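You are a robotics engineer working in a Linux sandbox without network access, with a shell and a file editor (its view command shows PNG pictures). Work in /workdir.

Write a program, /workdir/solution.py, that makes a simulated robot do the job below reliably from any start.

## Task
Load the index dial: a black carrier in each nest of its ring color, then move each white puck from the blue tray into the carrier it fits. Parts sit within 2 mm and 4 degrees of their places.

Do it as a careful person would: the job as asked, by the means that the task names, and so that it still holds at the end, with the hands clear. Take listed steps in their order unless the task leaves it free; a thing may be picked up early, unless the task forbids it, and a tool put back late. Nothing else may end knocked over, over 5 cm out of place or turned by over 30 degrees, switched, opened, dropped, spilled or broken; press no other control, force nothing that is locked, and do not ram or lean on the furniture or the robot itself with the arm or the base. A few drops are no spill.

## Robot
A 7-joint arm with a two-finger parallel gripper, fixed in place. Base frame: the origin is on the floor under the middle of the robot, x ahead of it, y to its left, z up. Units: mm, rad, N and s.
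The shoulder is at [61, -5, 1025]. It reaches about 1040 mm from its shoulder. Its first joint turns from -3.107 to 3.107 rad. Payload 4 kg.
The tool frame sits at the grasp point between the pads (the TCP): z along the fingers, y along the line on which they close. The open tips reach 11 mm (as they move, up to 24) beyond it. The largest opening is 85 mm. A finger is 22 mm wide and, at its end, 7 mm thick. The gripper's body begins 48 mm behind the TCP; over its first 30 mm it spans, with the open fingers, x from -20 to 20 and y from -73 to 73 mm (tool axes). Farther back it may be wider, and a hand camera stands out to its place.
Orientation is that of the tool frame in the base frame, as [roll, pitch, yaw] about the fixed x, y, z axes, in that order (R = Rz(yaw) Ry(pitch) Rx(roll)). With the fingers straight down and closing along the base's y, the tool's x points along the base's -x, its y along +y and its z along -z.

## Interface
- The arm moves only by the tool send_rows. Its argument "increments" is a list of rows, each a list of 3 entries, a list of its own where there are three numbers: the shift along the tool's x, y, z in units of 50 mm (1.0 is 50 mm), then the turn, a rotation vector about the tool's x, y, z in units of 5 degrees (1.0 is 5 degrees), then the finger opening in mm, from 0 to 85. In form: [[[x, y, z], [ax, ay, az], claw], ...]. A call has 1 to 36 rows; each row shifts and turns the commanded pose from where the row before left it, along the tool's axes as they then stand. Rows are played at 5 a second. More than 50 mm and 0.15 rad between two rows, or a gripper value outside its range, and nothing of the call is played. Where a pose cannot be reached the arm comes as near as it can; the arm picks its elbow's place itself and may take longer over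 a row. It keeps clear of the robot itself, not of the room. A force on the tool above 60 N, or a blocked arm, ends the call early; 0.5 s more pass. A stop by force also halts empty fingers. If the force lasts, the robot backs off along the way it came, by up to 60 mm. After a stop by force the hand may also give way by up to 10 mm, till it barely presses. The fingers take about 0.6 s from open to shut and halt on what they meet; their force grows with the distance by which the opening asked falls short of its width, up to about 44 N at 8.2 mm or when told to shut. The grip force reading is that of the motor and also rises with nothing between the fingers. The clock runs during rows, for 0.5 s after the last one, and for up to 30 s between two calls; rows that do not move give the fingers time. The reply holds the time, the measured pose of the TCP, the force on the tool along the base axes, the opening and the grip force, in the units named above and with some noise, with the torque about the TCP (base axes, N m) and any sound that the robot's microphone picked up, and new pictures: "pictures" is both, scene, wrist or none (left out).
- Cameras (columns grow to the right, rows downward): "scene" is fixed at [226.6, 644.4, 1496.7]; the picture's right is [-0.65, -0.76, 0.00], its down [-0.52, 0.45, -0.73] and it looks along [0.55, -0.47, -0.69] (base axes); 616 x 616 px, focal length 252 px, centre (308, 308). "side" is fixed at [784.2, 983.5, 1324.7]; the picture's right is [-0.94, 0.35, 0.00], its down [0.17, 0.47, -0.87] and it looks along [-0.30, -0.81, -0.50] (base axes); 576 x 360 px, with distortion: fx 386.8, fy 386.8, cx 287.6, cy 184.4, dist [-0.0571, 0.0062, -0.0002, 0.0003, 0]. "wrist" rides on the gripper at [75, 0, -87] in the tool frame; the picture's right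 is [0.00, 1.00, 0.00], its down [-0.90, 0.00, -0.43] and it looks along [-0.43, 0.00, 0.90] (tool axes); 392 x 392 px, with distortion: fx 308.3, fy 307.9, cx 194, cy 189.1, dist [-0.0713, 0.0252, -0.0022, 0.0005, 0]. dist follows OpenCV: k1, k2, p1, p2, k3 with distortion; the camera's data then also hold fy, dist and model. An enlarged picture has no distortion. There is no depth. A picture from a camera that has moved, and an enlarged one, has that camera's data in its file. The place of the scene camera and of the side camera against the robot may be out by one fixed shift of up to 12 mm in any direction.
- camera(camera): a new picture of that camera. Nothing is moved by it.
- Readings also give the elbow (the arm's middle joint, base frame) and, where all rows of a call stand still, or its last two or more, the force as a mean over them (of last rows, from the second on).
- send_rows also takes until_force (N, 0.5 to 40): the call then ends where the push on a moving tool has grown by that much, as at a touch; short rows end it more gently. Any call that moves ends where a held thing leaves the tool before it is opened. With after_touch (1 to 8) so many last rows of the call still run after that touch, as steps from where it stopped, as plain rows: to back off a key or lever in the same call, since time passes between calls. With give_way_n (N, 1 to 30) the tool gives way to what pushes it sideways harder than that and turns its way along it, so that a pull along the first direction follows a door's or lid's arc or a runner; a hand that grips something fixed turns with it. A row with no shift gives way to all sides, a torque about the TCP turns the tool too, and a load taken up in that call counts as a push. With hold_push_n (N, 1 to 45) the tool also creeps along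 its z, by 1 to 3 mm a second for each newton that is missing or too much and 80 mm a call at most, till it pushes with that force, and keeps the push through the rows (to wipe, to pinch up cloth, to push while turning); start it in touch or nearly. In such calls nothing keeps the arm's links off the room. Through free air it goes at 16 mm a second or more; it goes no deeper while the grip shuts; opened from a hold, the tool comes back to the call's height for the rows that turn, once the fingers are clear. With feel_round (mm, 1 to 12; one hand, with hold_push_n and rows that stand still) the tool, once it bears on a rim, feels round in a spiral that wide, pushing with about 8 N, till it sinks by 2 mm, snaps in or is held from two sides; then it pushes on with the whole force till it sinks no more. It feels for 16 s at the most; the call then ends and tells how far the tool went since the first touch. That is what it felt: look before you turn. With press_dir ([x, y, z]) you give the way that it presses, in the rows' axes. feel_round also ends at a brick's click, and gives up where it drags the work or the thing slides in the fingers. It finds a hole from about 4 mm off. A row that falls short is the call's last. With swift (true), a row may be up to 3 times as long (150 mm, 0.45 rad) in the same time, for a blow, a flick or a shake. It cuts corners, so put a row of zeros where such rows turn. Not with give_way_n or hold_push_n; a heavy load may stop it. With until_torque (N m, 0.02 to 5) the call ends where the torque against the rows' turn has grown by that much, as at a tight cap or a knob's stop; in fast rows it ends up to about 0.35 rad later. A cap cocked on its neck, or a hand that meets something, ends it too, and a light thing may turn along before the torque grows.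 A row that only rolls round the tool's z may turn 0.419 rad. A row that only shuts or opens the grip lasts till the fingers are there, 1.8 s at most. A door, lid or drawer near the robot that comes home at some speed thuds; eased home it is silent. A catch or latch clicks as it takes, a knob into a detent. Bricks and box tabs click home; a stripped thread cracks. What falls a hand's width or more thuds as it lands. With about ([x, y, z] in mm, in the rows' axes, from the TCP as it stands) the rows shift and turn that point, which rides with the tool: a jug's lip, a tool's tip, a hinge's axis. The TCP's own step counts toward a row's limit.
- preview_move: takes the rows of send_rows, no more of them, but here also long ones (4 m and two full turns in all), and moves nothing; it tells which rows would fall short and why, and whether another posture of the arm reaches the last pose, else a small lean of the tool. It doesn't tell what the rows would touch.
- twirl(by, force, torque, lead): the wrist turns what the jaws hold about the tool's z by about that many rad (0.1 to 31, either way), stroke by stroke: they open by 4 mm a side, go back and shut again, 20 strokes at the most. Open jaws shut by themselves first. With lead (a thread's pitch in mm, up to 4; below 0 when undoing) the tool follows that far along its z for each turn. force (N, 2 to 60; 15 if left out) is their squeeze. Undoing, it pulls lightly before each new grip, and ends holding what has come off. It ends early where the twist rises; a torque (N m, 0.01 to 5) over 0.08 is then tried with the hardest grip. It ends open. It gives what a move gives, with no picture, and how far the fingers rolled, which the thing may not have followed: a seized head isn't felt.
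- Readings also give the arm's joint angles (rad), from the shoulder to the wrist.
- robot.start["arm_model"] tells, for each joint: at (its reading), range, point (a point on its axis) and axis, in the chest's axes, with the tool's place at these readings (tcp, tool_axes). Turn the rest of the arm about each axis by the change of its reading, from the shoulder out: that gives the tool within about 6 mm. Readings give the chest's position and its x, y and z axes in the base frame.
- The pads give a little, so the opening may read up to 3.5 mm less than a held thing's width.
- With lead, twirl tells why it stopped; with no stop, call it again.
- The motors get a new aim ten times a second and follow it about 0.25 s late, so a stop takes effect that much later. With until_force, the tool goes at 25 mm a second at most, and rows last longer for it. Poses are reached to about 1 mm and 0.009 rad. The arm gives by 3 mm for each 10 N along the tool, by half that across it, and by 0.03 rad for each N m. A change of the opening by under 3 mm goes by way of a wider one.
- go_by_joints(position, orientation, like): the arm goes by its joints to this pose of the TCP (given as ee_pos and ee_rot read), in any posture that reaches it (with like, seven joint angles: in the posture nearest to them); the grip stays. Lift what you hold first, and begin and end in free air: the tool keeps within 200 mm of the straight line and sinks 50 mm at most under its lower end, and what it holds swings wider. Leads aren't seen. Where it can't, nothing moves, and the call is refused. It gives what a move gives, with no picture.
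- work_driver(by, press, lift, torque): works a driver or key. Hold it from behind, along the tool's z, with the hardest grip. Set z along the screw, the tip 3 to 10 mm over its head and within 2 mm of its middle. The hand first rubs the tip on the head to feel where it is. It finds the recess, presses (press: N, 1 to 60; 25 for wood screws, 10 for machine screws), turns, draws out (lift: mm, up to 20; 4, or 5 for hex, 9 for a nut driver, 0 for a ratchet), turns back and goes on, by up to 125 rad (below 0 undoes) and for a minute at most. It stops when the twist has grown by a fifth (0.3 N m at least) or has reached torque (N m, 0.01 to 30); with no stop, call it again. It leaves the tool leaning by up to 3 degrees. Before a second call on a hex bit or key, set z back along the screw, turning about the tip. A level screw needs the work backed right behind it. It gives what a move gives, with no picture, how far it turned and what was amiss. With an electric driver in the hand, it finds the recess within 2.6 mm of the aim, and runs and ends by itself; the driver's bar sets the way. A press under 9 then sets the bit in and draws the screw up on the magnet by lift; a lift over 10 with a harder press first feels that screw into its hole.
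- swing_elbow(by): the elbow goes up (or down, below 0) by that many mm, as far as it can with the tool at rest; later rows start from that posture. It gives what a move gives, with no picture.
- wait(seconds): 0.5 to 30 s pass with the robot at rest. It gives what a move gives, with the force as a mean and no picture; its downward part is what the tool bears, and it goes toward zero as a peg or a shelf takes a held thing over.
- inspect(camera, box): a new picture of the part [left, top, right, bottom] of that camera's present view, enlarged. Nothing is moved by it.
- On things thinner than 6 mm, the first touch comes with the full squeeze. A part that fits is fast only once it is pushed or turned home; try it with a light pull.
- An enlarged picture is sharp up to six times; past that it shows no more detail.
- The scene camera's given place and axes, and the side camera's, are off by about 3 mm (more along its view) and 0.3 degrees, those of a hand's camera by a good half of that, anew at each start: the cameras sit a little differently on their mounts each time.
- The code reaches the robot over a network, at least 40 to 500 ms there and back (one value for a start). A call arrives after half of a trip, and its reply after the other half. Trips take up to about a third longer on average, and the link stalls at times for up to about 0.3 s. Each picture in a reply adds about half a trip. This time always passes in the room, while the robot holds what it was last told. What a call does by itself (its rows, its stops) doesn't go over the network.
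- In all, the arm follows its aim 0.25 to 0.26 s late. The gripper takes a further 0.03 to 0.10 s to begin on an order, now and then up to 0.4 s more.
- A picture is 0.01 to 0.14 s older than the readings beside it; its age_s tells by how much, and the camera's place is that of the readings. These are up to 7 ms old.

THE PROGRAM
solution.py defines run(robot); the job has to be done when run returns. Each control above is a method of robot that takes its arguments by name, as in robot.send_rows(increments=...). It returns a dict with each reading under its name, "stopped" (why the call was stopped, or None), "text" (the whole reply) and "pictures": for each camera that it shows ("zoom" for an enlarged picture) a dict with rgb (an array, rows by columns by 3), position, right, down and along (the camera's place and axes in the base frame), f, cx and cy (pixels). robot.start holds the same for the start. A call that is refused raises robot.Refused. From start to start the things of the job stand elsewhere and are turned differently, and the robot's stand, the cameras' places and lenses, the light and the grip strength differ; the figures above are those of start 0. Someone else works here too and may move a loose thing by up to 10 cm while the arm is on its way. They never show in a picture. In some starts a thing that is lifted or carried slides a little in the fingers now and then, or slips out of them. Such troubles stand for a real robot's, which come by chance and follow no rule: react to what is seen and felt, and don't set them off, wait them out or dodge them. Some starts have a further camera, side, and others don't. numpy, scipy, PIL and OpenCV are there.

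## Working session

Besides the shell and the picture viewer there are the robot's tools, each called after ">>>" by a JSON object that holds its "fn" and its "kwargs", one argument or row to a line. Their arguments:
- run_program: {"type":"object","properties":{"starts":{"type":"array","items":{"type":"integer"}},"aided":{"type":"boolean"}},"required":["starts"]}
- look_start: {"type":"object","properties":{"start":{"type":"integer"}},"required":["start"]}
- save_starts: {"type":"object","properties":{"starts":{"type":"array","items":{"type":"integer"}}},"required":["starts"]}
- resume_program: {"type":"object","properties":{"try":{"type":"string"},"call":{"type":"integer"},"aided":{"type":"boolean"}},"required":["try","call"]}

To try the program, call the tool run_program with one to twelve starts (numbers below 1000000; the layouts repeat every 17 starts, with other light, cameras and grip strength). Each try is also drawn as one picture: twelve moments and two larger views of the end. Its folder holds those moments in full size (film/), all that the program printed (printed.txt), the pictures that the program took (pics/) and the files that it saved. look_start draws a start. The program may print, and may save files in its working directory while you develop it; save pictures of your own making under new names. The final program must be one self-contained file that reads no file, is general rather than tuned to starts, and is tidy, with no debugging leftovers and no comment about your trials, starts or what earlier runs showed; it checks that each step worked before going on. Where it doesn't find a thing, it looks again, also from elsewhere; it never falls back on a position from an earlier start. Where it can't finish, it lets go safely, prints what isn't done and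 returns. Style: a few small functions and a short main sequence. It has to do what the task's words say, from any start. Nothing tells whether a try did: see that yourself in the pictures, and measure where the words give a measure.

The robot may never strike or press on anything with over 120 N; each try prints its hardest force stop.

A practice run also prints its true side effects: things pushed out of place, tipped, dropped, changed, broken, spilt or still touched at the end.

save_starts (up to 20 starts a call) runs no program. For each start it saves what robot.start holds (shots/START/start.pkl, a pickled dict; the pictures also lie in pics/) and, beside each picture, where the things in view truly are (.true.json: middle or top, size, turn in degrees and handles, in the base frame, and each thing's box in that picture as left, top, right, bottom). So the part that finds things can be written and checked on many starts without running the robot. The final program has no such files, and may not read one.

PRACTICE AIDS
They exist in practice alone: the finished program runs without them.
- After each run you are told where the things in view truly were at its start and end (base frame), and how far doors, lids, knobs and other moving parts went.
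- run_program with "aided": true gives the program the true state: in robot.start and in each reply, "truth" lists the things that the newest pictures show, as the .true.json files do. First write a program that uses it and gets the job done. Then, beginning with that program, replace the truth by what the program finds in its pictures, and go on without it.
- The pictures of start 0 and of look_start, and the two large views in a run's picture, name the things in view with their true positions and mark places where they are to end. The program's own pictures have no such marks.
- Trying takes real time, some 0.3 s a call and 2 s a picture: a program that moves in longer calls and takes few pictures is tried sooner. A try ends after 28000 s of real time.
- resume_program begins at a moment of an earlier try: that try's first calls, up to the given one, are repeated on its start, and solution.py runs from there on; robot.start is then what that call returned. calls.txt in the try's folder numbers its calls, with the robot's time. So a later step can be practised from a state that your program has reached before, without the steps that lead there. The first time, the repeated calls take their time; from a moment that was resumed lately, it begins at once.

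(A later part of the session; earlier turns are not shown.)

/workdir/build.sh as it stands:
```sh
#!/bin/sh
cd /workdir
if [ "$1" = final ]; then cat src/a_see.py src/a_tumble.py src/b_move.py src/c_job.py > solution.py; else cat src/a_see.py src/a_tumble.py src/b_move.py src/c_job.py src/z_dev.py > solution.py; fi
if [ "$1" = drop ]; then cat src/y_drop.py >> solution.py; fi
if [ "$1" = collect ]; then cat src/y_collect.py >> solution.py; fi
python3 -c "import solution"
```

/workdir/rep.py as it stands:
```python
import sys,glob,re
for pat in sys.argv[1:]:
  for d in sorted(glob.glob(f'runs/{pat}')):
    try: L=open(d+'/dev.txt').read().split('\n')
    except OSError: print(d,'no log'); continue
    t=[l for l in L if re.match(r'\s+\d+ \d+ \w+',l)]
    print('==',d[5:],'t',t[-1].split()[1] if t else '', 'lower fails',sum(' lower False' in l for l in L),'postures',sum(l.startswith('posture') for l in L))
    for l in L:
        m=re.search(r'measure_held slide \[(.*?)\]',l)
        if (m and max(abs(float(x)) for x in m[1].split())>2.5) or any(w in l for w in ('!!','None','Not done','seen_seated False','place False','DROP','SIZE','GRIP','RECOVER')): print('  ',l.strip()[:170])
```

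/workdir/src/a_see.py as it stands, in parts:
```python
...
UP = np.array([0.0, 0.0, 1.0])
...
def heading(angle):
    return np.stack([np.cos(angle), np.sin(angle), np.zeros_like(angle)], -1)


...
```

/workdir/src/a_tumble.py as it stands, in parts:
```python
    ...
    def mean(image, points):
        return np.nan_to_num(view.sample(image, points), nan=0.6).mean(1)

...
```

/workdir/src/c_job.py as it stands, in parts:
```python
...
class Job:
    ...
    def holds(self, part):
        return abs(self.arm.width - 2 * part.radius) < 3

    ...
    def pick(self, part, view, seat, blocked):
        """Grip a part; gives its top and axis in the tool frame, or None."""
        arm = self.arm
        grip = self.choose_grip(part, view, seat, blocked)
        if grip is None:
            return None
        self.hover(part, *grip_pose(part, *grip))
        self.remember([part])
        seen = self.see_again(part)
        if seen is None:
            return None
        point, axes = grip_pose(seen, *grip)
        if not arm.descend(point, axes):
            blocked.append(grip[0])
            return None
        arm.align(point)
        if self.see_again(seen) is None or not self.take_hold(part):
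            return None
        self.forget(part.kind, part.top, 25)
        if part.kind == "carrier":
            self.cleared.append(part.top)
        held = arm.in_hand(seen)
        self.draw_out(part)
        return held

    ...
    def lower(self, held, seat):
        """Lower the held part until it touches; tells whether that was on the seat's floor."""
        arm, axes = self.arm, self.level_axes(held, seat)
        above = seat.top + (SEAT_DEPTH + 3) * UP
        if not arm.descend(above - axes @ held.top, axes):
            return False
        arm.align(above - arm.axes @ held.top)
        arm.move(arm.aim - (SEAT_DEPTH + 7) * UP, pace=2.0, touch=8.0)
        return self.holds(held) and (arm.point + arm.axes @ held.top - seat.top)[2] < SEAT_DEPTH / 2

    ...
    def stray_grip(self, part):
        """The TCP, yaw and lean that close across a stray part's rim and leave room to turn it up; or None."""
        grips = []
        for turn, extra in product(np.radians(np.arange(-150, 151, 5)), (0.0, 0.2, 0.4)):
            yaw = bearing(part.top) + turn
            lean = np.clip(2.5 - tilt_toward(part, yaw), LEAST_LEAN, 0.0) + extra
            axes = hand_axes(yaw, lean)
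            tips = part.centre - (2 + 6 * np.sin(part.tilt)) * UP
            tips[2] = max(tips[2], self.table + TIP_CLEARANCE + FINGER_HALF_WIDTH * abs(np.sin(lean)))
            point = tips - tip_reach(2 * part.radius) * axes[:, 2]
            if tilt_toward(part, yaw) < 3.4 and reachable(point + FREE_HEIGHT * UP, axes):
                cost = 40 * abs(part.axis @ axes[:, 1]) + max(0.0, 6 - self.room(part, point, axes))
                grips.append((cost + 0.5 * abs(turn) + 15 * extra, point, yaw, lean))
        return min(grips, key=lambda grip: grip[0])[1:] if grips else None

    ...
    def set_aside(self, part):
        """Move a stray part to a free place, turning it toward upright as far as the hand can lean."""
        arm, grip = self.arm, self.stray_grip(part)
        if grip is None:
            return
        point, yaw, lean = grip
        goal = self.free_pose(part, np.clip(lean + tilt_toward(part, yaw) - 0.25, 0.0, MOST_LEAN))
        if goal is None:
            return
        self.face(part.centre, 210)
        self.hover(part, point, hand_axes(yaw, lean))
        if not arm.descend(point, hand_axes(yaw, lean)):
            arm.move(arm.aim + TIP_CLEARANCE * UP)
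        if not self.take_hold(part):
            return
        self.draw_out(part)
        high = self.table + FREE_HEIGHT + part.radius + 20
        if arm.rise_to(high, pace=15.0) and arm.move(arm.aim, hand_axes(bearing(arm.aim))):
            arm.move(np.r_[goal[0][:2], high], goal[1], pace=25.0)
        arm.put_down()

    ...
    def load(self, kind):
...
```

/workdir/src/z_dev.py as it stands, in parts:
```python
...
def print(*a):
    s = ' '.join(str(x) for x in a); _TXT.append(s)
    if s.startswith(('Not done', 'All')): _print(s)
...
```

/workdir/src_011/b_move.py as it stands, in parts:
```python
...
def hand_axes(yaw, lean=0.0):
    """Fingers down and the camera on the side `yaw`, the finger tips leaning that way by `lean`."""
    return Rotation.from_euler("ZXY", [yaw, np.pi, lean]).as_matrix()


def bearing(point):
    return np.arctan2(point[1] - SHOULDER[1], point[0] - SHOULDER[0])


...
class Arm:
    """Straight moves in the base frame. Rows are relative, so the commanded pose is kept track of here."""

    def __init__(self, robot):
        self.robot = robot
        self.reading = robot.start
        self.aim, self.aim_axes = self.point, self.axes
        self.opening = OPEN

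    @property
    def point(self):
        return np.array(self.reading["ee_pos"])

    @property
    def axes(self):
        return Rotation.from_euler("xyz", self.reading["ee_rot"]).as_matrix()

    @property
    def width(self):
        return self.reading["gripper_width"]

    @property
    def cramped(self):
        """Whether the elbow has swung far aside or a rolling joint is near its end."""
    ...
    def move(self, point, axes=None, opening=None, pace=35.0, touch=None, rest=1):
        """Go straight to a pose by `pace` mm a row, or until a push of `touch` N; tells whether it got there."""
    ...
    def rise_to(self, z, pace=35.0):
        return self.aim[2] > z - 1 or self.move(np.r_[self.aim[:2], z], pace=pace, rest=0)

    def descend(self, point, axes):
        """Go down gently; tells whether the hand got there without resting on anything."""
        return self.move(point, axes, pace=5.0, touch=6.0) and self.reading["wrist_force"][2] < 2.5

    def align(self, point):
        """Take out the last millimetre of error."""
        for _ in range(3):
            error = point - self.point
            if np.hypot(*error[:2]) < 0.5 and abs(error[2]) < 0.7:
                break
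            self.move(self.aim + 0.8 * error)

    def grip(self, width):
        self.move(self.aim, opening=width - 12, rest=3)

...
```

```bash
cd /workdir && python3 rep.py '015*' | grep -v 'place False' | cut -c1-150
```

```text
== 015_start46 t 1099 lower fails 0 postures 6
   DROP 56 yellow r 63 [('med', [57.0, 34.0, 836.0], 0)]
   69 117 size_up SIZE c y [560.8  80.5 844.8] t0.3 m0.81 tilt 0 true-d [-0.2 -0.5 -0.2] t0
   69 117 stray_grip GRIP yaw 0 lean 0 room 14
   91 164 size_up SIZE c y [530.5 240.3 812.9] t0.5 m0.88 tilt 0 true-d [-0.6 -0.7 -0.1] t0
   91 164 recover RECOVER True
   123 211 pick None w 69.0
   DROP 164 red r 65 [('lar', [126.0, 121.0, 804.0], 180)]
   177 288 size_up SIZE c r [630.3 167.5 794.2] t1.4 m0.71 tilt 179 true-d [ 0.2 -0.3 -0.8] t180
   177 288 stray_grip GRIP yaw 85 lean -34 room 36
   !! 183 send_rows 308.0 [628.7, 178.7, 929.5] 45.8 ['heard: thud']
   !! 184 send_rows 309.0 [632.5, 187.3, 929.6] 46.0 ['stopped in row 3: the held thing left the tool; the commanded pose is now the measured one']
   196 333 size_up SIZE c r [705.9 207.5 794.3] t1.6 m0.71 tilt 178 true-d [-0.1 -0.3 -0.7] t180
   196 333 stray_grip GRIP yaw -120 lean -34 room 55
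   !! 197 send_rows 337.3 [711.4, 197.6, 1005.3] 84.8 ['out of reach, approached as far as the arm can: row 3 (row 3: joint 4 at its end (1 is at the 
   !! 203 send_rows 356.9 [704.4, 196.7, 904.5] 46.0 ['stopped in row 8: the held thing left the tool; the commanded pose is now the measured one']
   217 386 size_up SIZE c r [705.  206.7 795.7] t4.3 m0.72 tilt 176 true-d [-0.3 -0.3  0.6] t180
   217 386 stray_grip GRIP yaw 150 lean -33 room 66
   241 447 size_up SIZE c r [665.9 262.4 824.3] t89.5 m0.49 tilt 90 true-d [-0.4 -0.   0.3] t90
   241 447 stray_grip GRIP yaw 0 lean 0 room 124
   263 496 size_up SIZE c r [649.5 253.  813.1] t0.6 m0.79 tilt 1 true-d [-0.6 -0.1  0.1] t0
   263 496 recover RECOVER True
   DROP 297 yellow r 85 [('med', [-81.0, 120.0, 804.0], 0)]
   310 567 size_up SIZE c y [422.7 166.7 813. ] t0.2 m0.83 tilt 0 true-d [-0.2 -0.2  0. ] t0
   310 567 recover RECOVER True
   DROP 407 yellow r 51 [('med', [-26.0, -55.0, 854.0], 0)]
   419 730 size_up SIZE p y [477.8  -8.  864.1] t0.0 m0.67 tilt 0 true-d [-0.2  0.   0.6] t0
   419 730 stray_grip GRIP yaw 0 lean 0 room 27
   441 776 size_up SIZE p y [531.  240.2 814.3] t0.4 m0.86 tilt 0 true-d [-0.1 -0.8  0.8] t0
   441 776 recover RECOVER True
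   DROP 504 red r 98 [('lar', [-49.0, -150.0, 814.0], 0)]
   516 900 size_up SIZE p r [ 455.1 -104.   823.8] t0.6 m0.90 tilt 1 true-d [-0.  -1.   0.3] t0
   516 900 stray_grip GRIP yaw 0 lean 0 room 20
   538 948 size_up SIZE p r [530.7 239.8 814.1] t0.3 m0.76 tilt 0 true-d [-0.3 -0.3  0.6] t0
   538 948 recover RECOVER True
   DROP 575 yellow r 63 [('med', [67.0, -119.0, 804.0], 180)]
   587 1022 size_up SIZE p y [570.6 -72.1 814.1] t0.5 m0.87 tilt 0 true-d [-0.5 -0.1  0.6] t180
   587 1022 recover RECOVER True
   592 1035 pick None w 52.2
   606 1056 measure_held slide [ 3.4  0.  -0.3] p y [ 3.3  0.  13.6] t2.7 m0.72
== 015_start47 t 1238 lower fails 1 postures 6
   DROP 57 red r 64 [('lar', [-56.0, -15.0, 841.0], 0)]
   70 140 size_up SIZE c r [597.8 -66.9 850.1] t0.0 m1.00 tilt 0 true-d [-0.2  0.1  0.1] t0
   70 140 stray_grip GRIP yaw 0 lean 0 room 22
   94 198 size_up SIZE c r [569.6 303.8 813.1] t0.1 m1.00 tilt 0 true-d [-0.4 -0.1  0.1] t0
   94 198 recover RECOVER True
   DROP 154 yellow r 66 [('med', [-88.0, 152.0, 804.0], 180)]
   167 334 size_up SIZE c y [565.7  98.7 794.7] t1.9 m0.45 tilt 178 true-d [-0.1 -1.1 -0.3] t180
   167 334 stray_grip GRIP yaw 25 lean -34 room 24
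   189 392 size_up SIZE c y [581.8 301.6 824.4] t89.9 m0.57 tilt 90 true-d [ 0.1 -1.   0.4] t90
   189 392 stray_grip GRIP yaw 0 lean 0 room 84
   213 455 size_up SIZE c y [559.7 295.7 813.1] t0.2 m1.00 tilt 0 true-d [-0.3 -0.3  0.1] t0
   213 455 recover RECOVER True
   DROP 248 red r 66 [('lar', [48.0, 109.0, 822.0], 49)]
   261 551 size_up SIZE c r [704.   63.2 828.1] t49.1 m0.94 tilt 49 true-d [-0.3 -0.2  0.2] t49
   261 551 stray_grip GRIP yaw 65 lean 0 room 10
   284 610 size_up SIZE c r [567.1 301.6 813.2] t0.2 m1.00 tilt 0 true-d [-0.9 -0.4  0.2] t0
   284 610 recover RECOVER True
   DROP 357 green r 61 [('sma', [39.0, -113.0, 808.0], 0)]
   369 765 size_up SIZE p g [ 692.9 -165.8  818.2] t0.3 m0.88 tilt 0 true-d [-0.1 -0.8  0.7] t0
   369 765 recover RECOVER True
   DROP 430 yellow r 41 [('med', [-9.0, -146.0, 808.0], 180)]
   444 908 size_up SIZE p y [ 645.2 -197.9  818.3] t0.1 m0.99 tilt 0 true-d [0.2 0.1 0.8] t180
   444 908 recover RECOVER True
   DROP 483 yellow r 94 [('med', [57.0, -114.0, 812.0], 10)]
   497 1010 size_up SIZE p y [ 709.1 -166.6  821.4] t10.0 m0.89 tilt 10 true-d [-0.3 -0.2  0. ] t10
   497 1010 stray_grip GRIP yaw -25 lean 0 room 6
   519 1066 size_up SIZE p y [569.1 302.3 814.2] t0.2 m0.98 tilt 0 true-d [ 0.  -0.7  0.7] t0
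   519 1066 recover RECOVER True
   DROP 557 red r 94 [('lar', [-48.0, -210.0, 808.0], 0)]
   569 1159 size_up SIZE p r [ 605.1 -262.8  818.3] t0.2 m0.97 tilt 0 true-d [-0.9 -0.8  0.8] t0
   569 1159 recover RECOVER True
== 015_start48 t 789 lower fails 0 postures 2
   123 191 pick None w 68.4
   DROP 137 yellow r 67 [('med', [-80.0, 87.0, 822.0], 52)]
   150 231 size_up SIZE c y [371.9  40.5 828.5] t51.9 m0.69 tilt 52 true-d [1.4 0.  0.9] t52
   150 231 stray_grip GRIP yaw 125 lean 0 room 11
   173 286 size_up SIZE c y [569.5 134.3 813.4] t0.1 m0.96 tilt 0 true-d [ 0.6 -0.7  0.4] t0
   173 286 recover RECOVER True
   DROP 207 green r 91 [('sma', [15.0, 147.0, 804.0], 0)]
   220 362 size_up SIZE c g [471.   94.3 813.7] t0.1 m0.81 tilt 0 true-d [ 1.  -0.7  0.7] t0
   220 362 recover RECOVER True
   DROP 293 yellow r 94 [('med', [0.0, -157.0, 813.0], 15)]
   305 494 size_up SIZE p y [ 455.4 -211.2  823. ] t14.1 m0.73 tilt 14 true-d [0.3 0.1 0.8] t15
   305 494 stray_grip GRIP yaw -65 lean 0 room 6
   327 544 size_up SIZE p y [570.7 136.7 814.7] t0.1 m0.57 tilt 0 true-d [ 0.7 -0.3  1.2] t0
   327 544 recover RECOVER True
   DROP 387 red r 81 [('lar', [-44.0, -122.0, 804.0], 0)]
   399 654 size_up SIZE p r [ 411.6 -174.3  814.5] t0.4 m0.85 tilt 0 true-d [ 0.6 -0.2  1. ] t0
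   399 654 recover RECOVER True
   410 672 measure_held slide [0.4 0.  5.8] p r [ 0.7  0.  16.9] t2.9 m0.82
   DROP 460 green r 67 [('sma', [-10.0, -125.0, 804.0], 0)]
   472 761 size_up SIZE p g [ 445.1 -177.1  814.3] t0.1 m0.87 tilt 0 true-d [ 0.1 -0.1  0.8] t0
   472 761 recover RECOVER True
```

```bash
cd /workdir && python3 - <<'E'
import pickle,numpy as np
L=pickle.load(open('runs/015_start46/log.pkl','rb'))
last=None
for e in L:
    if e[0]=='call':
        r=e[4]
        for t in r.get('truth') or []:
            if 'tray' in t['name'] and t['centre']!=last: print(e[1],e[2],t['centre']); last=t['centre']
        if 179<=e[1]<=184 or 199<=e[1]<=203 or 221<=e[1]<=225 or 588<=e[1]<=604:
            if e[2]=='send_rows': print('   ',e[1],r['clock'],r['ee_pos'],np.round(r['ee_rot'],2),r['gripper_width'],r['gripper_force'],r['wrist_force'],(r['stopped'] or '')[:40])
E
sed -n '/^  *58[7-9] /p;/^  *59[0-9] /p;/^  *60[0-6] /p' runs/015_start46/dev.txt | cut -c1-130; grep -h '^posture' runs/015_start4[67]/dev.txt
```

```text
1 go_by_joints [493.0, -209.0, 800.0]
50 send_rows [920.0, 230.0, 801.0]
55 send_rows [493.0, -209.0, 800.0]
77 send_rows [920.0, 230.0, 801.0]
88 send_rows [493.0, -209.0, 800.0]
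90 send_rows [920.0, 230.0, 801.0]
100 send_rows [493.0, -209.0, 800.0]
115 send_rows [920.0, 230.0, 801.0]
137 send_rows [493.0, -209.0, 800.0]
152 send_rows [920.0, 230.0, 801.0]
163 send_rows [493.0, -209.0, 800.0]
170 send_rows [920.0, 230.0, 801.0]
    179 297.0 [628.0, 178.3, 900.2] [-3.14  0.6   1.77] 68.2 0.0 [0.0, 0.3, 0.2] 
    180 300.8 [628.3, 178.3, 819.9] [-3.14  0.6   1.77] 68.2 0.0 [-0.2, 0.0, -0.2] 
    181 302.4 [628.2, 178.3, 821.3] [-3.14  0.6   1.78] 58.2 30.4 [0.2, -0.7, 0.5] 
    182 304.6 [628.0, 179.2, 929.7] [-3.14  0.6   1.77] 58.2 30.5 [-0.3, 0.2, -0.4] 
    183 308.0 [628.7, 178.7, 929.5] [-3.14 -0.    0.31] 45.8 0.0 [-0.1, -0.5, 0.3] 
    184 309.0 [632.5, 187.3, 929.6] [-3.13 -0.11  0.31] 46.0 0.0 [0.0, 0.8, 0.7] stopped in row 3: the held thing left th
187 send_rows [493.0, -209.0, 800.0]
189 send_rows [920.0, 230.0, 801.0]
198 go_by_joints [493.0, -209.0, 800.0]
199 send_rows [920.0, 230.0, 801.0]
    199 344.9 [677.2, 200.0, 902.4] [ 3.14 -0.44  0.31] 84.8 0.1 [1.3, -0.1, -0.2] 
    200 349.2 [704.6, 196.2, 900.2] [ 3.14  0.6  -1.79] 67.9 0.0 [0.5, 0.9, -0.4] 
    201 353.0 [702.9, 197.0, 819.5] [ 3.14  0.6  -1.79] 67.9 0.0 [0.4, 0.3, 0.2] 
    202 354.8 [703.0, 197.2, 819.6] [ 3.14  0.6  -1.78] 57.8 30.9 [0.1, 0.4, -0.2] 
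    203 356.9 [704.4, 196.7, 904.5] [-3.14  0.6  -1.78] 46.0 0.1 [0.5, 0.5, 1.0] stopped in row 8: the held thing left th
211 go_by_joints [493.0, -209.0, 800.0]
212 send_rows [920.0, 230.0, 801.0]
    221 402.0 [695.7, 208.8, 819.4] [3.14 0.57 2.93] 57.7 30.7 [-0.1, -0.1, 0.8] 
    222 404.2 [695.7, 209.4, 929.6] [3.14 0.57 2.93] 57.7 31.3 [-0.3, -0.8, -0.1] 
    223 409.2 [696.2, 209.0, 928.7] [ 3.14 -0.    0.32] 57.7 30.6 [-0.1, 0.7, -0.6] 
    224 412.1 [644.1, 252.0, 929.0] [ 3.14 -0.95  0.41] 57.7 30.8 [-0.3, -0.5, -0.3] 
    225 417.0 [645.5, 253.5, 835.8] [ 3.14 -0.95  0.41] 57.7 31.1 [-0.4, 0.2, 0.8] stopped in row 22: the force on the tool
231 go_by_joints [493.0, -209.0, 800.0]
236 send_rows [920.0, 230.0, 801.0]
274 send_rows [493.0, -209.0, 800.0]
427 send_rows [920.0, 230.0, 801.0]
438 send_rows [493.0, -209.0, 800.0]
448 send_rows [920.0, 230.0, 801.0]
452 send_rows [493.0, -209.0, 800.0]
524 send_rows [920.0, 230.0, 801.0]
535 send_rows [493.0, -209.0, 800.0]
543 send_rows [920.0, 230.0, 801.0]
548 send_rows [493.0, -209.0, 800.0]
    588 1027.0 [540.6, -68.2, 913.7] [ 3.14 -0.45 -0.14] 85.3 0.1 [-1.8, 0.1, 0.1] 
    590 1030.7 [570.5, -71.8, 902.3] [ 3.14  0.   -1.71] 52.1 0.0 [-0.4, 0.4, 0.1] 
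    592 1035.0 [571.0, -72.5, 825.2] [ 3.14 -0.   -1.71] 52.2 1.1 [-1.5, 0.2, 1.1] stopped in row 16: the force on the tool
    593 1036.2 [571.0, -71.9, 901.6] [-3.14  0.   -1.71] 51.9 0.1 [-0.1, 0.7, -0.2] 
    594 1039.6 [540.3, -66.8, 911.3] [-3.14 -0.44 -0.14] 85.2 0.0 [-0.4, 0.2, -0.9] 
    596 1041.7 [570.9, -70.5, 901.1] [-3.14 -0.   -0.54] 51.9 0.0 [0.6, -0.3, 0.2] 
    598 1045.6 [571.6, -73.7, 825.2] [ 3.14 -0.   -0.53] 52.6 0.0 [0.6, -1.1, 2.1] 
599 send_rows [492.0, -209.0, 800.0]
    599 1046.6 [570.0, -72.8, 825.3] [ 3.14 -0.   -0.53] 52.6 0.8 [1.7, -0.8, 4.7] 
    600 1047.6 [570.0, -72.7, 825.0] [ 3.13 -0.   -0.53] 52.8 2.0 [-0.1, -0.7, 7.0] 
    601 1048.6 [570.0, -72.7, 824.9] [ 3.13 -0.   -0.53] 52.8 2.0 [0.3, -1.7, 9.0] 
603 send_rows [494.0, -206.0, 800.0]
    603 1050.4 [569.1, -74.2, 826.9] [ 3.13 -0.   -0.54] 42.1 30.8 [-1.4, -4.0, 13.2] 
604 send_rows [494.0, -204.0, 800.0]
    604 1052.1 [569.7, -71.3, 902.5] [ 3.14  0.   -0.53] 42.1 30.8 [0.1, 0.2, -0.4] 
    587 tumble 15.0 p y [570.5 -71.2 814.7] t0.5 m0.92 tilt 1  true-d [-0.6  0.7  1.2] t180
    587 size_up p y [570.6 -72.1 814.1] t0.5 m0.87 d [ 0.1 -0.9 -0.6]  true-d [-0.5 -0.1  0.6] t180
  587 1022 size_up SIZE p y [570.6 -72.1 814.1] t0.5 m0.87 tilt 0 true-d [-0.5 -0.1  0.6] t180
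  587 1022 recover RECOVER True
    589 confirm p y [570.7 -71.7 812.6] t0.2 m0.97 d [ 0.1  0.5 -5.4]  true-d [-0.3  0.3 -0.9] t180
  589 1027 choose_grip yaw -90 lean 0 j [-0.625, 0.408, -0.628, 2.044, 0.731, 0.393, -0.682]
    591 see_again p y [570.2 -71.4 811.9] t5.6 m0.86 d [-0.5  0.3 -0.7]  true-d [-0.2  1.3 -1.6] t180
  592 1035 pick None w 52.2
    595 confirm p y [570.7 -71.9 813.4] t0.9 m0.96 d [-0.2 -0.1 -4.6]  true-d [-0.3  0.2 -0.1] t180
  595 1040 choose_grip yaw -22 lean 0 j [-0.599, 0.408, -0.6, 2.044, 0.716, 0.386, -0.672]
    597 see_again p y [570.2 -72.3 813. ] t1.3 m0.97 d [-0.5 -0.4 -0.4]  true-d [-0.9 -0.1 -0.5] t180
    602 see_again p y [570.4 -72.  813.2] t0.9 m0.82 d [0.2 0.3 0.3]  true-d [-0.7 -0.  -0.3] t180
  603 1050 pick p y [-0.1 -0.  13.9] t2.0 m0.97 w 42.1
    606 measure_held p y [561.7  17.8 889.8] t1.4 m0.71 d [1.9 2.8 0.6]  true-d [-0.6 -0.2 -0.7] t178
    606 measure_held p y [561.7  17.7 889.7] t1.6 m0.71 d [1.9 2.8 4.5]  true-d [-0.6 -0.2 -0.8] t178
    606 measure_held p y [561.6  17.7 889.6] t1.6 m0.72 d [1.9 2.8 8.4]  true-d [-0.6 -0.3 -0.9] t178
  606 1056 measure_held slide [ 3.4  0.  -0.3] p y [ 3.3  0.  13.6] t2.7 m0.72
posture 0 [-0.351, 0.459, 0.463, 1.25, -0.201, 1.477, -2.353]
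posture 196 [0.55, 1.159, 1.131, 0.562, -0.942, 1.681, -1.025]
posture 209 [-0.089, 1.073, -1.072, 0.536, 0.574, 1.639, 1.168]
posture 229 [0.611, 0.99, 1.023, 0.602, -0.773, 1.751, -0.974]
posture 441 [0.937, 0.74, 0.672, 1.34, 2.787, -1.225, -1.644]
posture 613 [-0.394, 0.787, -1.005, 1.367, 0.721, 1.419, 0.695]
posture 0 [0.044, 0.419, -0.803, 1.309, 0.298, 1.532, 2.33]
posture 70 [0.243, 0.824, 1.007, 1.23, -0.742, 1.501, -0.726]
posture 189 [0.262, 1.012, -1.03, 0.955, 0.883, 1.592, 0.784]
posture 213 [0.237, 1.021, -1.056, 1.054, 0.909, 1.541, 0.731]
posture 430 [-0.628, 0.935, -1.016, 1.262, 0.756, 1.299, 0.316]
posture 489 [0.152, 1.004, 1.052, 0.59, -0.625, 1.677, -1.091]
```

```bash
cd /workdir && python3 - <<'E'
s=open('src/b_move.py').read()
s=s.replace('''    @property
    def cramped(self):''','''    @property
    def resting(self):
        """Whether something bears the hand up."""
        return self.reading["wrist_force"][2] > 2.5

    @property
    def cramped(self):''')
s=s.replace('''touch=6.0) and self.reading["wrist_force"][2] < 2.5''','''touch=6.0) and not self.resting''')
s=s.replace('''            if np.hypot(*error[:2]) < 0.5 and abs(error[2]) < 0.7:''','''            if self.resting or (np.hypot(*error[:2]) < 0.5 and abs(error[2]) < 0.7):''')
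open('src/b_move.py','w').write(s)
s=open('src/c_job.py').read()
s=s.replace('''        if not arm.descend(point, axes):
            blocked.append(grip[0])
            return None
        arm.align(point)
''','''        if not (arm.descend(point, axes) and arm.align(point)):
            blocked.append(grip[0])
            return None
''')
s=s.replace('''        if not arm.descend(above - axes @ held.top, axes):
            return False
        arm.align(above - arm.axes @ held.top)
''','''        if not (arm.descend(above - axes @ held.top, axes) and arm.align(above - arm.axes @ held.top)):
            return False
''')
s=s.replace("tips = part.centre - (2 + 6 * np.sin(part.tilt)) * UP\n","tips = part.centre - (2 + 6 * np.sin(part.tilt)) * UP + 7 * np.tan(lean) * heading(yaw)\n")
s=s.replace("if arm.rise_to(high, pace=15.0) and arm.move(arm.aim, hand_axes(bearing(arm.aim))):","if arm.rise_to(high, pace=15.0) and arm.move(arm.aim, hand_axes(bearing(arm.aim))) and self.holds(part):")
open('src/c_job.py','w').write(s)
s=open('src/b_move.py').read()
s=s.replace('''        """Take out the last millimetre of error."""''','''        """Take out the last millimetre of error; tells whether the hand is still free."""''')
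s=s.replace('''            self.move(self.aim + 0.8 * error)
''','''            self.move(self.aim + 0.8 * error)
        return not self.resting
''')
open('src/b_move.py','w').write(s)
E
python3 - <<'E'
import pickle,glob,numpy as np
F=[]
for f in glob.glob('/workdir/runs/01[345]*/log.pkl'):
    for e in pickle.load(open(f,'rb')):
        if e[0]=='call' and e[2]=='send_rows' and e[4]['ee_pos'][2]>900: F.append((e[4]['wrist_force'][2],e[4]['gripper_force']>10))
F=np.array(F)
for g in (0,1): f=F[F[:,1]==g,0]; print(g,len(f),f.mean().round(2),f.std().round(2),np.sort(f)[-6:])
E
sed -i 's/DROP_SEED, DROP_P, DROP_KINDS, DROP_NEAR, DROP_PACE = .*/DROP_SEED, DROP_P, DROP_KINDS, DROP_NEAR, DROP_PACE = 2, 0.7, ("carrier", "puck"), 190, 25.0/' src/y_drop.py; ./build.sh drop
```

```text
0 1493 -0.01 0.51 [1.2 1.3 1.3 1.4 1.4 1.6]
1 195 -0.43 0.49 [0.5 0.5 0.5 0.6 0.6 0.7]
```

>>> {"fn": "run_program", "kwargs": {
  "starts": [49,50,51,52,53,54],
  "aided": true
}}

```text
start 49: the program ran to its end; ended at 1093 s after 594 calls; force stops 0; side effects: none; picture: runs/016_start49/film.png
truly, at the start (base frame, mm): small test carrier middle [529.0, 436.0, 804.0], turned -77.0 degrees; small test puck middle [533.0, -262.0, 808.0], turned -5.0 degrees; medium test carrier middle [504.0, 134.0, 804.0], turned -53.0 degrees; medium test puck middle [614.0, -346.0, 808.0], turned -68.0 degrees; large test carrier middle [527.0, 344.0, 804.0], turned -19.0 degrees; large test puck middle [557.0, -186.0, 808.0], turned -131.0 degrees; small test carrier middle [624.0, 419.0, 804.0], turned -124.0 degrees; small test puck middle [638.0, -183.0, 808.0], turned 38.0 degrees; medium test carrier middle [688.0, 148.0, 804.0], turned -125.0 degrees; medium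 test puck middle [640.0, -271.0, 808.0], turned -103.0 degrees; large test carrier middle [659.0, 253.0, 804.0], turned -127.0 degrees; large test puck middle [546.0, -325.0, 808.0], turned -103.0 degrees; infeed tray middle [602.0, -260.0, 800.0], turned -103.0 degrees
truly, at the end (base frame, mm): small test carrier middle [605.0, 64.0, 836.0], turned -128.0 degrees; small test puck middle [604.0, -68.0, 849.0], turned 105.0 degrees; medium test carrier middle [547.0, 31.0, 836.0], turned -10.0 degrees; medium test puck middle [662.0, -35.0, 849.0], turned 176.0 degrees; large test carrier middle [662.0, 30.0, 836.0], turned -170.0 degrees; large test puck middle [662.0, 30.0, 849.0], turned 148.0 degrees; small test carrier middle [604.0, -68.0, 836.0], turned -177.0 degrees; small test puck middle [605.0, 64.0, 849.0], turned 138.0 degrees; medium test carrier middle [661.0, -35.0, 836.0], turned -109.0 degrees; medium test puck middle [547.0, 30.0, 849.0], turned 50.0 degrees; large test carrier middle [547.0, -36.0, 836.0], turned 82.0 degrees; large test puck middle [547.0, -36.0, 849.0], turned -127.0 degrees; notepad middle [815.0, -130.0, 799.0], turned -87.0 degrees; infeed tray middle [601.0, -260.0, 800.0], turned -103.0 degrees; ring gauge middle [805.0, 330.0, 802.0], turned -90.0 degrees; puck middle [973.0, 86.0, 808.0], turned -90.0 degrees
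truly, parts that move: zero button slides from 0 (shut) to 4 (open) mm: -0 at the start, -0 to -0 on the way, -0 at the end; read button slides from 0 (shut) to 4 (open) mm: -0 at the start, -0 to -0 on the way, -0 at the end; bench scale tare button slides from 0 (shut) to 2 (open) mm: -0 at the start, -0 to -0 on the way, -0 at the end

start 50: the program ran to its end; ended at 1338 s after 691 calls; force stops 0; side effects: none; picture: runs/016_start50/film.png
truly, at the start (base frame, mm): small test carrier middle [495.0, 360.0, 804.0], turned 37.0 degrees; small test puck middle [571.0, -217.0, 808.0], turned -80.0 degrees; medium test carrier middle [525.0, 116.0, 804.0], turned 138.0 degrees; medium test puck middle [662.0, -276.0, 808.0], turned -80.0 degrees; large test carrier middle [594.0, 436.0, 804.0], turned -171.0 degrees; large test puck middle [559.0, -144.0, 808.0], turned -80.0 degrees; small test carrier middle [666.0, 298.0, 804.0], turned 137.0 degrees; small test puck middle [653.0, -136.0, 808.0], turned -17.0 degrees; medium test carrier middle [761.0, 35.0, 804.0], turned 70.0 degrees; medium test puck middle [626.0, -201.0, 808.0], turned -82.0 degrees; large test carrier middle [573.0, 251.0, 804.0], turned -97.0 degrees; large test puck middle [570.0, -301.0, 808.0], turned 29.0 degrees
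truly, at the end (base frame, mm): small test carrier middle [605.0, 63.0, 836.0], turned 27.0 degrees; small test puck middle [571.0, -217.0, 808.0], turned -80.0 degrees; medium test carrier middle [661.0, -36.0, 836.0], turned -123.0 degrees; medium test puck middle [903.0, 223.0, 816.0], turned 63.0 degrees; large test carrier middle [662.0, 31.0, 836.0], turned 4.0 degrees; large test puck middle [662.0, 32.0, 849.0], turned -138.0 degrees; small test carrier middle [605.0, -68.0, 836.0], turned 128.0 degrees; small test puck middle [605.0, 63.0, 849.0], turned -11.0 degrees; medium test carrier middle [547.0, 31.0, 836.0], turned 12.0 degrees; medium test puck middle [548.0, 31.0, 849.0], turned 30.0 degrees; large test carrier middle [547.0, -35.0, 836.0], turned 116.0 degrees; large test puck middle [570.0, -301.0, 808.0], turned 29.0 degrees; infeed tray middle [610.0, -208.0, 800.0], turned -80.0 degrees; notepad middle [815.0, -130.0, 799.0], turned -87.0 degrees; rubber stamp middle [820.0, -310.0, 834.0], turned -90.0 degrees; bench scale tare button middle [954.0, -165.0, 814.0], slid to -0.0 (shut 0.0, open 2.0)
truly, parts that move: bench scale tare button slides from 0 (shut) to 2 (open) mm: -0 at the start, -0 to -0 on the way, -0 at the end; zero button slides from 0 (shut) to 4 (open) mm: -0 at the start, -0 to -0 on the way, -0 at the end; read button slides from 0 (shut) to 4 (open) mm: -0 at the start, -0 to -0 on the way, -0 at the end
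Not done: no yellow puck could be seated. Not seated: yellow puck, red puck, green puck.

start 51: the program ran to its end; ended at 1370 s after 695 calls; force stops 0; side effects: none; picture: runs/016_start51/film.png
truly, at the start (base frame, mm): small test carrier middle [571.0, 419.0, 804.0], turned 148.0 degrees; small test puck middle [509.0, -141.0, 808.0], turned -94.0 degrees; medium test carrier middle [750.0, 284.0, 804.0], turned 113.0 degrees; medium test puck middle [584.0, -219.0, 808.0], turned -94.0 degrees; large test carrier middle [449.0, 515.0, 804.0], turned 103.0 degrees; large test puck middle [514.0, -68.0, 808.0], turned -94.0 degrees; small test carrier middle [632.0, 553.0, 804.0], turned 24.0 degrees; small test puck middle [579.0, -81.0, 808.0], turned -74.0 degrees; medium test carrier middle [485.0, 231.0, 804.0], turned 92.0 degrees; medium test puck middle [589.0, -146.0, 808.0], turned -94.0 degrees; large test carrier middle [577.0, 310.0, 804.0], turned -3.0 degrees; large test puck middle [504.0, -214.0, 808.0], turned -94.0 degrees; infeed tray middle [549.0, -141.0, 800.0], turned -94.0 degrees; rubber stamp middle [770.0, -210.0, 834.0], turned -90.0 degrees
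truly, at the end (base frame, mm): small test carrier middle [554.0, 32.0, 836.0], turned 139.0 degrees; small test puck middle [554.0, 32.0, 849.0], turned -77.0 degrees; medium test carrier middle [498.0, 131.0, 836.0], turned 84.0 degrees; medium test puck middle [612.0, 64.0, 849.0], turned 46.0 degrees; large test carrier middle [612.0, 131.0, 836.0], turned 27.0 degrees; large test puck middle [612.0, 131.0, 849.0], turned -139.0 degrees; small test carrier middle [554.0, 164.0, 836.0], turned -45.0 degrees; small test puck middle [554.0, 164.0, 849.0], turned -118.0 degrees; medium test carrier middle [612.0, 65.0, 836.0], turned 136.0 degrees; medium test puck middle [498.0, 131.0, 849.0], turned -37.0 degrees; large test carrier middle [497.0, 64.0, 836.0], turned -43.0 degrees; large test puck middle [498.0, 64.0, 849.0], turned -24.0 degrees; infeed tray middle [549.0, -141.0, 800.0], turned -94.0 degrees; notepad middle [765.0, -30.0, 799.0], turned -87.0 degrees; rubber stamp middle [770.0, -210.0, 834.0], turned -90.0 degrees; puck middle [923.0, 186.0, 808.0], turned -90.0 degrees
truly, parts that move: zero button slides from 0 (shut) to 4 (open) mm: -0 at the start, -0 to -0 on the way, -0 at the end; read button slides from 0 (shut) to 4 (open) mm: -0 at the start, -0 to -0 on the way, -0 at the end; bench scale tare button slides from 0 (shut) to 2 (open) mm: -0 at the start, -0 to -0 on the way, -0 at the end

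start 52: the program ran to its end; ended at 446 s after 236 calls; force stops 0; side effects: none; picture: runs/016_start52/film.png
truly, at the start (base frame, mm): small test carrier middle [670.0, 27.0, 804.0], turned -125.0 degrees; small test puck middle [488.0, -339.0, 808.0], turned -92.0 degrees; medium test carrier middle [541.0, 96.0, 804.0], turned 44.0 degrees; medium test puck middle [551.0, -407.0, 808.0], turned 16.0 degrees; large test carrier middle [515.0, 206.0, 804.0], turned -78.0 degrees; large test puck middle [502.0, -264.0, 808.0], turned 121.0 degrees; small test carrier middle [540.0, 331.0, 804.0], turned -67.0 degrees; small test puck middle [570.0, -268.0, 808.0], turned -92.0 degrees; medium test carrier middle [615.0, 202.0, 804.0], turned -139.0 degrees; medium test puck middle [568.0, -341.0, 808.0], turned -92.0 degrees; large test carrier middle [444.0, 27.0, 804.0], turned -167.0 degrees; large test puck middle [486.0, -412.0, 808.0], turned -92.0 degrees; infeed tray middle [528.0, -338.0, 800.0], turned -92.0 degrees; notepad middle [765.0, -230.0, 799.0], turned -87.0 degrees
truly, at the end (base frame, mm): small test carrier middle [554.0, -168.0, 836.0], turned -157.0 degrees; small test puck middle [488.0, -339.0, 808.0], turned -92.0 degrees; medium test carrier middle [611.0, -135.0, 836.0], turned 134.0 degrees; medium test puck middle [551.0, -407.0, 808.0], turned 16.0 degrees; large test carrier middle [515.0, 203.0, 824.0], turned -94.0 degrees; large test puck middle [502.0, -264.0, 808.0], turned 121.0 degrees; small test carrier middle [540.0, 331.0, 804.0], turned -67.0 degrees; small test puck middle [570.0, -268.0, 808.0], turned -92.0 degrees; medium test carrier middle [615.0, 202.0, 804.0], turned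 -139.0 degrees; medium test puck middle [568.0, -341.0, 808.0], turned -92.0 degrees; large test carrier middle [497.0, -135.0, 836.0], turned 129.0 degrees; large test puck middle [486.0, -412.0, 808.0], turned -92.0 degrees; infeed tray middle [528.0, -338.0, 800.0], turned -92.0 degrees; notepad middle [765.0, -230.0, 799.0], turned -87.0 degrees; rubber stamp middle [770.0, -410.0, 834.0], turned -90.0 degrees
truly, parts that move: zero button slides from 0 (shut) to 4 (open) mm: -0 at the start, -0 to -0 on the way, -0 at the end; read button slides from 0 (shut) to 4 (open) mm: -0 at the start, -0 to -0 on the way, -0 at the end
Not done: no red carrier could be seated. Not seated: red carrier, yellow carrier, green carrier, green puck, yellow puck, red puck, red puck, yellow puck, green puck.

start 53: the program ran to its end; ended at 1235 s after 683 calls; force stops 0; side effects: none; picture: runs/016_start53/film.png
truly, at the start (base frame, mm): small test carrier middle [581.0, 54.0, 804.0], turned 124.0 degrees; small test puck middle [606.0, -325.0, 808.0], turned -79.0 degrees; medium test carrier middle [767.0, -33.0, 804.0], turned -122.0 degrees; medium test puck middle [724.0, -389.0, 808.0], turned -80.0 degrees; large test carrier middle [636.0, 324.0, 804.0], turned -12.0 degrees; large test puck middle [593.0, -253.0, 808.0], turned -79.0 degrees; small test carrier middle [696.0, 164.0, 804.0], turned -25.0 degrees; small test puck middle [658.0, -240.0, 808.0], turned -83.0 degrees; medium test carrier middle [565.0, 230.0, 804.0], turned -113.0 degrees; medium test puck middle [685.0, -310.0, 808.0], turned -79.0 degrees; large test carrier middle [582.0, 149.0, 804.0], turned -90.0 degrees; large test puck middle [620.0,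 -397.0, 808.0], turned -79.0 degrees
truly, at the end (base frame, mm): small test carrier middle [654.0, -168.0, 836.0], turned 54.0 degrees; small test puck middle [654.0, -168.0, 849.0], turned -42.0 degrees; medium test carrier middle [712.0, -136.0, 836.0], turned -97.0 degrees; medium test puck middle [712.0, -136.0, 849.0], turned -5.0 degrees; large test carrier middle [712.0, -69.0, 836.0], turned -95.0 degrees; large test puck middle [712.0, -70.0, 849.0], turned -125.0 degrees; small test carrier middle [654.0, -36.0, 836.0], turned -40.0 degrees; small test puck middle [654.0, -35.0, 849.0], turned 105.0 degrees; medium test carrier middle [597.0, -69.0, 836.0], turned -5.0 degrees; medium test puck middle [597.0, -68.0, 849.0], turned 6.0 degrees; large test carrier middle [597.0, -135.0, 836.0], turned 78.0 degrees; large test puck middle [597.0, -136.0, 849.0], turned -66.0 degrees; infeed tray middle [645.0, -315.0, 800.0], turned -79.0 degrees; notepad middle [865.0, -230.0, 799.0], turned -87.0 degrees; ring gauge middle [855.0, 230.0, 802.0], turned -90.0 degrees; puck middle [1023.0, -14.0, 808.0], turned -90.0 degrees
truly, parts that move: bench scale tare button slides from 0 (shut) to 2 (open) mm: -0 at the start, -0 to -0 on the way, -0 at the end; emergency stop knob slides from 0 (shut) to 8 (open) mm: 0 at the start, 0 to 0 on the way, 0 at the end

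start 54: the program ran to its end; ended at 933 s after 538 calls; force stops 0; side effects: none; picture: runs/016_start54/film.png
truly, at the start (base frame, mm): small test carrier middle [527.0, 339.0, 804.0], turned -102.0 degrees; small test puck middle [426.0, -120.0, 808.0], turned -58.0 degrees; medium test carrier middle [454.0, 231.0, 804.0], turned 22.0 degrees; medium test puck middle [553.0, -189.0, 808.0], turned 33.0 degrees; large test carrier middle [456.0, 535.0, 804.0], turned -2.0 degrees; large test puck middle [445.0, -48.0, 808.0], turned -85.0 degrees; small test carrier middle [547.0, 428.0, 804.0], turned 88.0 degrees; small test puck middle [547.0, -27.0, 808.0], turned -52.0 degrees; medium test carrier middle [592.0, 246.0, 804.0], turned -37.0 degrees; medium test puck middle [531.0, -114.0, 808.0], turned -85.0 degrees; large test carrier middle [434.0, 343.0, 804.0], turned 11.0 degrees; large test puck middle [459.0, -195.0, 808.0], turned -85.0 degrees
truly, at the end (base frame, mm): small test carrier middle [505.0, 31.0, 836.0], turned -137.0 degrees; small test puck middle [505.0, 31.0, 849.0], turned 67.0 degrees; medium test carrier middle [447.0, 131.0, 836.0], turned 139.0 degrees; medium test puck middle [562.0, 66.0, 849.0], turned 119.0 degrees; large test carrier middle [561.0, 131.0, 836.0], turned -177.0 degrees; large test puck middle [561.0, 132.0, 849.0], turned -125.0 degrees; small test carrier middle [504.0, 163.0, 836.0], turned 23.0 degrees; small test puck middle [504.0, 163.0, 849.0], turned 34.0 degrees; medium test carrier middle [562.0, 66.0, 836.0], turned -1.0 degrees; medium test puck middle [447.0, 131.0, 849.0], turned -83.0 degrees; large test carrier middle [447.0, 65.0, 836.0], turned -109.0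 degrees; large test puck middle [448.0, 65.0, 849.0], turned -73.0 degrees; infeed tray middle [491.0, -115.0, 800.0], turned -85.0 degrees; notepad middle [715.0, -30.0, 799.0], turned -87.0 degrees; rubber stamp middle [720.0, -210.0, 834.0], turned -90.0 degrees; puck middle [873.0, 186.0, 808.0], turned -90.0 degrees
truly, parts that move: bench scale tare button slides from 0 (shut) to 2 (open) mm: -0 at the start, -0 to -0 on the way, -0 at the end; emergency stop knob slides from 0 (shut) to 8 (open) mm: 0 at the start, 0 to 0 on the way, 0 at the end
```

```bash
cd /workdir && python3 rep.py '016*' | grep -vE 'place False|RECOVER True|GRIP yaw|tilt [0-3] true-d .* t(0|180)$' | cut -c1-130
```

```text
== 016_start49 t 1071 lower fails 0 postures 4
   DROP 82 red r 51 [('lar', [-27.0, 54.0, 841.0], 0)]
   DROP 154 red r 145 [('lar', [-10.0, 197.0, 804.0], 0)]
   DROP 284 yellow r 51 [('med', [1.0, -160.0, 812.0], 169)]
   296 534 size_up SIZE p y [ 604.8 -163.2  821.9] t10.6 m0.93 tilt 11 true-d [0.2 0.5 0.6] t169
   DROP 356 red r 41 [('lar', [-2.0, -174.0, 808.0], 180)]
   DROP 404 red r 100 [('lar', [-55.0, -143.0, 814.0], 0)]
   DROP 474 yellow r 93 [('med', [46.0, -115.0, 804.0], 0)]
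   DROP 525 green r 66 [('sma', [1.0, -65.0, 849.0], 0)]
== 016_start50 t 1335 lower fails 0 postures 6
   DROP 32 green r 67 [('sma', [9.0, -16.0, 843.0], 0)]
   !! 79 send_rows 162.5 [665.1, 295.5, 886.2] 46.3 ['stopped in row 1: the held thing left the tool; the commanded pose is now th
   DROP 129 red r 58 [('lar', [-57.0, 33.0, 836.0], 0)]
   DROP 205 yellow r 71 [('med', [110.0, -16.0, 825.0], 66)]
   218 437 size_up SIZE c y [722.4 -20.4 828.4] t64.7 m0.39 tilt 65 true-d [ 0.4 -0.9 -0.5] t66
   DROP 279 yellow r 72 [('med', [-69.0, 188.0, 804.0], 180)]
   292 596 size_up SIZE c y [534.4 185.9 795.6] t4.4 m0.53 tilt 176 true-d [ 0.1 -0.2  0.6] t180
   314 651 size_up SIZE c y [674.2 298.7 825.3] t89.6 m0.49 tilt 90 true-d [ 0.2 -0.5  1.2] t90
   DROP 373 red r 93 [('lar', [39.0, 147.0, 804.0], 0)]
   DROP 461 green r 74 [('sma', [45.0, -131.0, 808.0], 0)]
   DROP 509 red r 35 [('lar', [7.0, -66.0, 854.0], 0)]
   DROP 577 yellow r 65 [('med', [-58.0, 16.0, 854.0], 0)]
   !! 596 send_rows 1172.6 [618.2, 192.1, 921.9] 29.9 ['stopped in row 10: the held thing left the tool; the commanded pose is now
   DROP 642 yellow r 66 []
   654 1278 size_up SIZE None None
   654 1278 recover RECOVER False
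   690 1335 size_up SIZE None None
   690 1335 recover RECOVER False
   Not done: no yellow puck could be seated. Not seated: yellow puck, red puck, green puck.
== 016_start51 t 1343 lower fails 0 postures 7
   DROP 33 green r 8 [('sma', [2.0, 67.0, 838.0], 5)]
   46 98 size_up SIZE c g [555.2 164.3 847.7] t5.1 m0.89 tilt 5 true-d [-0.1 -0.3  0.7] t5
   DROP 104 yellow r 30 [('med', [-21.0, 73.0, 841.0], 0)]
   DROP 176 red r 50 [('lar', [7.0, 162.0, 804.0], 0)]
   DROP 272 yellow r 56 [('med', [42.0, 107.0, 823.0], 57)]
   285 566 size_up SIZE c y [598.6 211.2 828.7] t55.4 m0.71 tilt 55 true-d [ 0.1 -0.7  0.5] t57
   DROP 347 green r 113 [('sma', [20.0, 180.0, 804.0], 0)]
   DROP 412 green r 67 [('sma', [-10.0, 29.0, 850.0], 30)]
   424 847 size_up SIZE p g [542.7 122.5 859.5] t29.7 m0.71 tilt 30 true-d [ 0.2 -0.1  1.2] t30
   DROP 487 yellow r 106 [('med', [6.0, -161.0, 808.0], 0)]
   512 1026 measure_held slide [-0.1  0.   6.2] p y [-0.6  0.  17.5] t1.2 m0.76
   535 1066 pick None w 58.5
   551 1092 measure_held slide [-0.  -0.   6.5] p r [ 0.2 -0.  17.6] t1.7 m0.75
   DROP 576 red r 66 [('lar', [-100.0, -146.0, 811.0], 162)]
   588 1161 size_up SIZE p r [451.7 -48.4 820.3] t17.6 m0.92 tilt 18 true-d [ 0.5 -0.6  0.2] t162
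== 016_start52 t 441 lower fails 0 postures 2
   DROP 35 green r 36 [('sma', [57.0, 33.0, 836.0], 0)]
   101 200 pick None w 68.6
   DROP 161 red r 74 [('lar', [45.0, 149.0, 804.0], 180)]
   174 321 size_up SIZE c r [600.2  46.4 795. ] t1.9 m0.47 tilt 178 true-d [ 1.3 -0.9  0. ] t180
   198 382 size_up SIZE None None
   198 382 recover RECOVER False
   235 441 size_up SIZE None None
   235 441 recover RECOVER False
   Not done: no red carrier could be seated. Not seated: red carrier, yellow carrier, green carrier, green puck, yellow puck, red 
== 016_start53 t 1214 lower fails 0 postures 10
   DROP 34 green r 66 [('sma', [-0.0, -66.0, 836.0], 0)]
   !! 116 send_rows 208.7 [711.1, -150.4, 1013.9] 85.2 ['out of reach, approached as far as the arm can: row 3 (row 3: joint 4, 6 
   DROP 130 red r 66 [('lar', [-61.0, 4.0, 841.0], 0)]
   DROP 202 red r 65 [('lar', [58.0, 128.0, 804.0], 180)]
   217 396 size_up SIZE c r [713.2  26.2 794.8] t2.3 m0.50 tilt 178 true-d [ 0.8  0.4 -0.3] t180
   240 459 size_up SIZE c r [642.9 330.7 823.3] t89.3 m0.60 tilt 91 true-d [ 0.2  0.  -0.6] t90
   DROP 292 yellow r 66 [('med', [-59.0, 52.0, 841.0], 0)]
   DROP 400 green r 47 [('sma', [11.0, -152.0, 808.0], 180)]
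   DROP 474 red r 66 [('lar', [18.0, -15.0, 850.0], 18)]
   486 900 size_up SIZE p r [ 670.  -114.9  859.6] t18.6 m0.73 tilt 19 true-d [0.5 0.5 0.6] t18
   DROP 542 red r 115 [('lar', [-45.0, -174.0, 808.0], 0)]
   DROP 590 yellow r 101 [('med', [16.0, -153.0, 808.0], 180)]
   DROP 640 green r 88 [('sma', [-22.0, -156.0, 808.0], 0)]
== 016_start54 t 913 lower fails 0 postures 2
   DROP 54 red r 132 [('lar', [-68.0, 130.0, 822.0], 0)]
   126 225 measure_held slide [ 0.2 -0.   5.3] c y [ 0.3 -0.  14.6] t3.6 m1.00
   DROP 171 red r 78 [('lar', [60.0, 177.0, 804.0], 0)]
   DROP 219 green r 139 [('sma', [21.0, 209.0, 804.0], 0)]
   DROP 307 red r 66 [('lar', [15.0, -14.0, 850.0], 17)]
   319 561 size_up SIZE p r [516.   84.7 859.1] t17.0 m0.74 tilt 17 true-d [-0.3 -0.   0.1] t17
   DROP 379 yellow r 80 [('med', [2.0, -137.0, 808.0], 0)]
   DROP 429 yellow r 97 [('med', [44.0, -147.0, 808.0], 0)]
   DROP 496 green r 105 [('sma', [-34.0, -134.0, 808.0], 0)]
```

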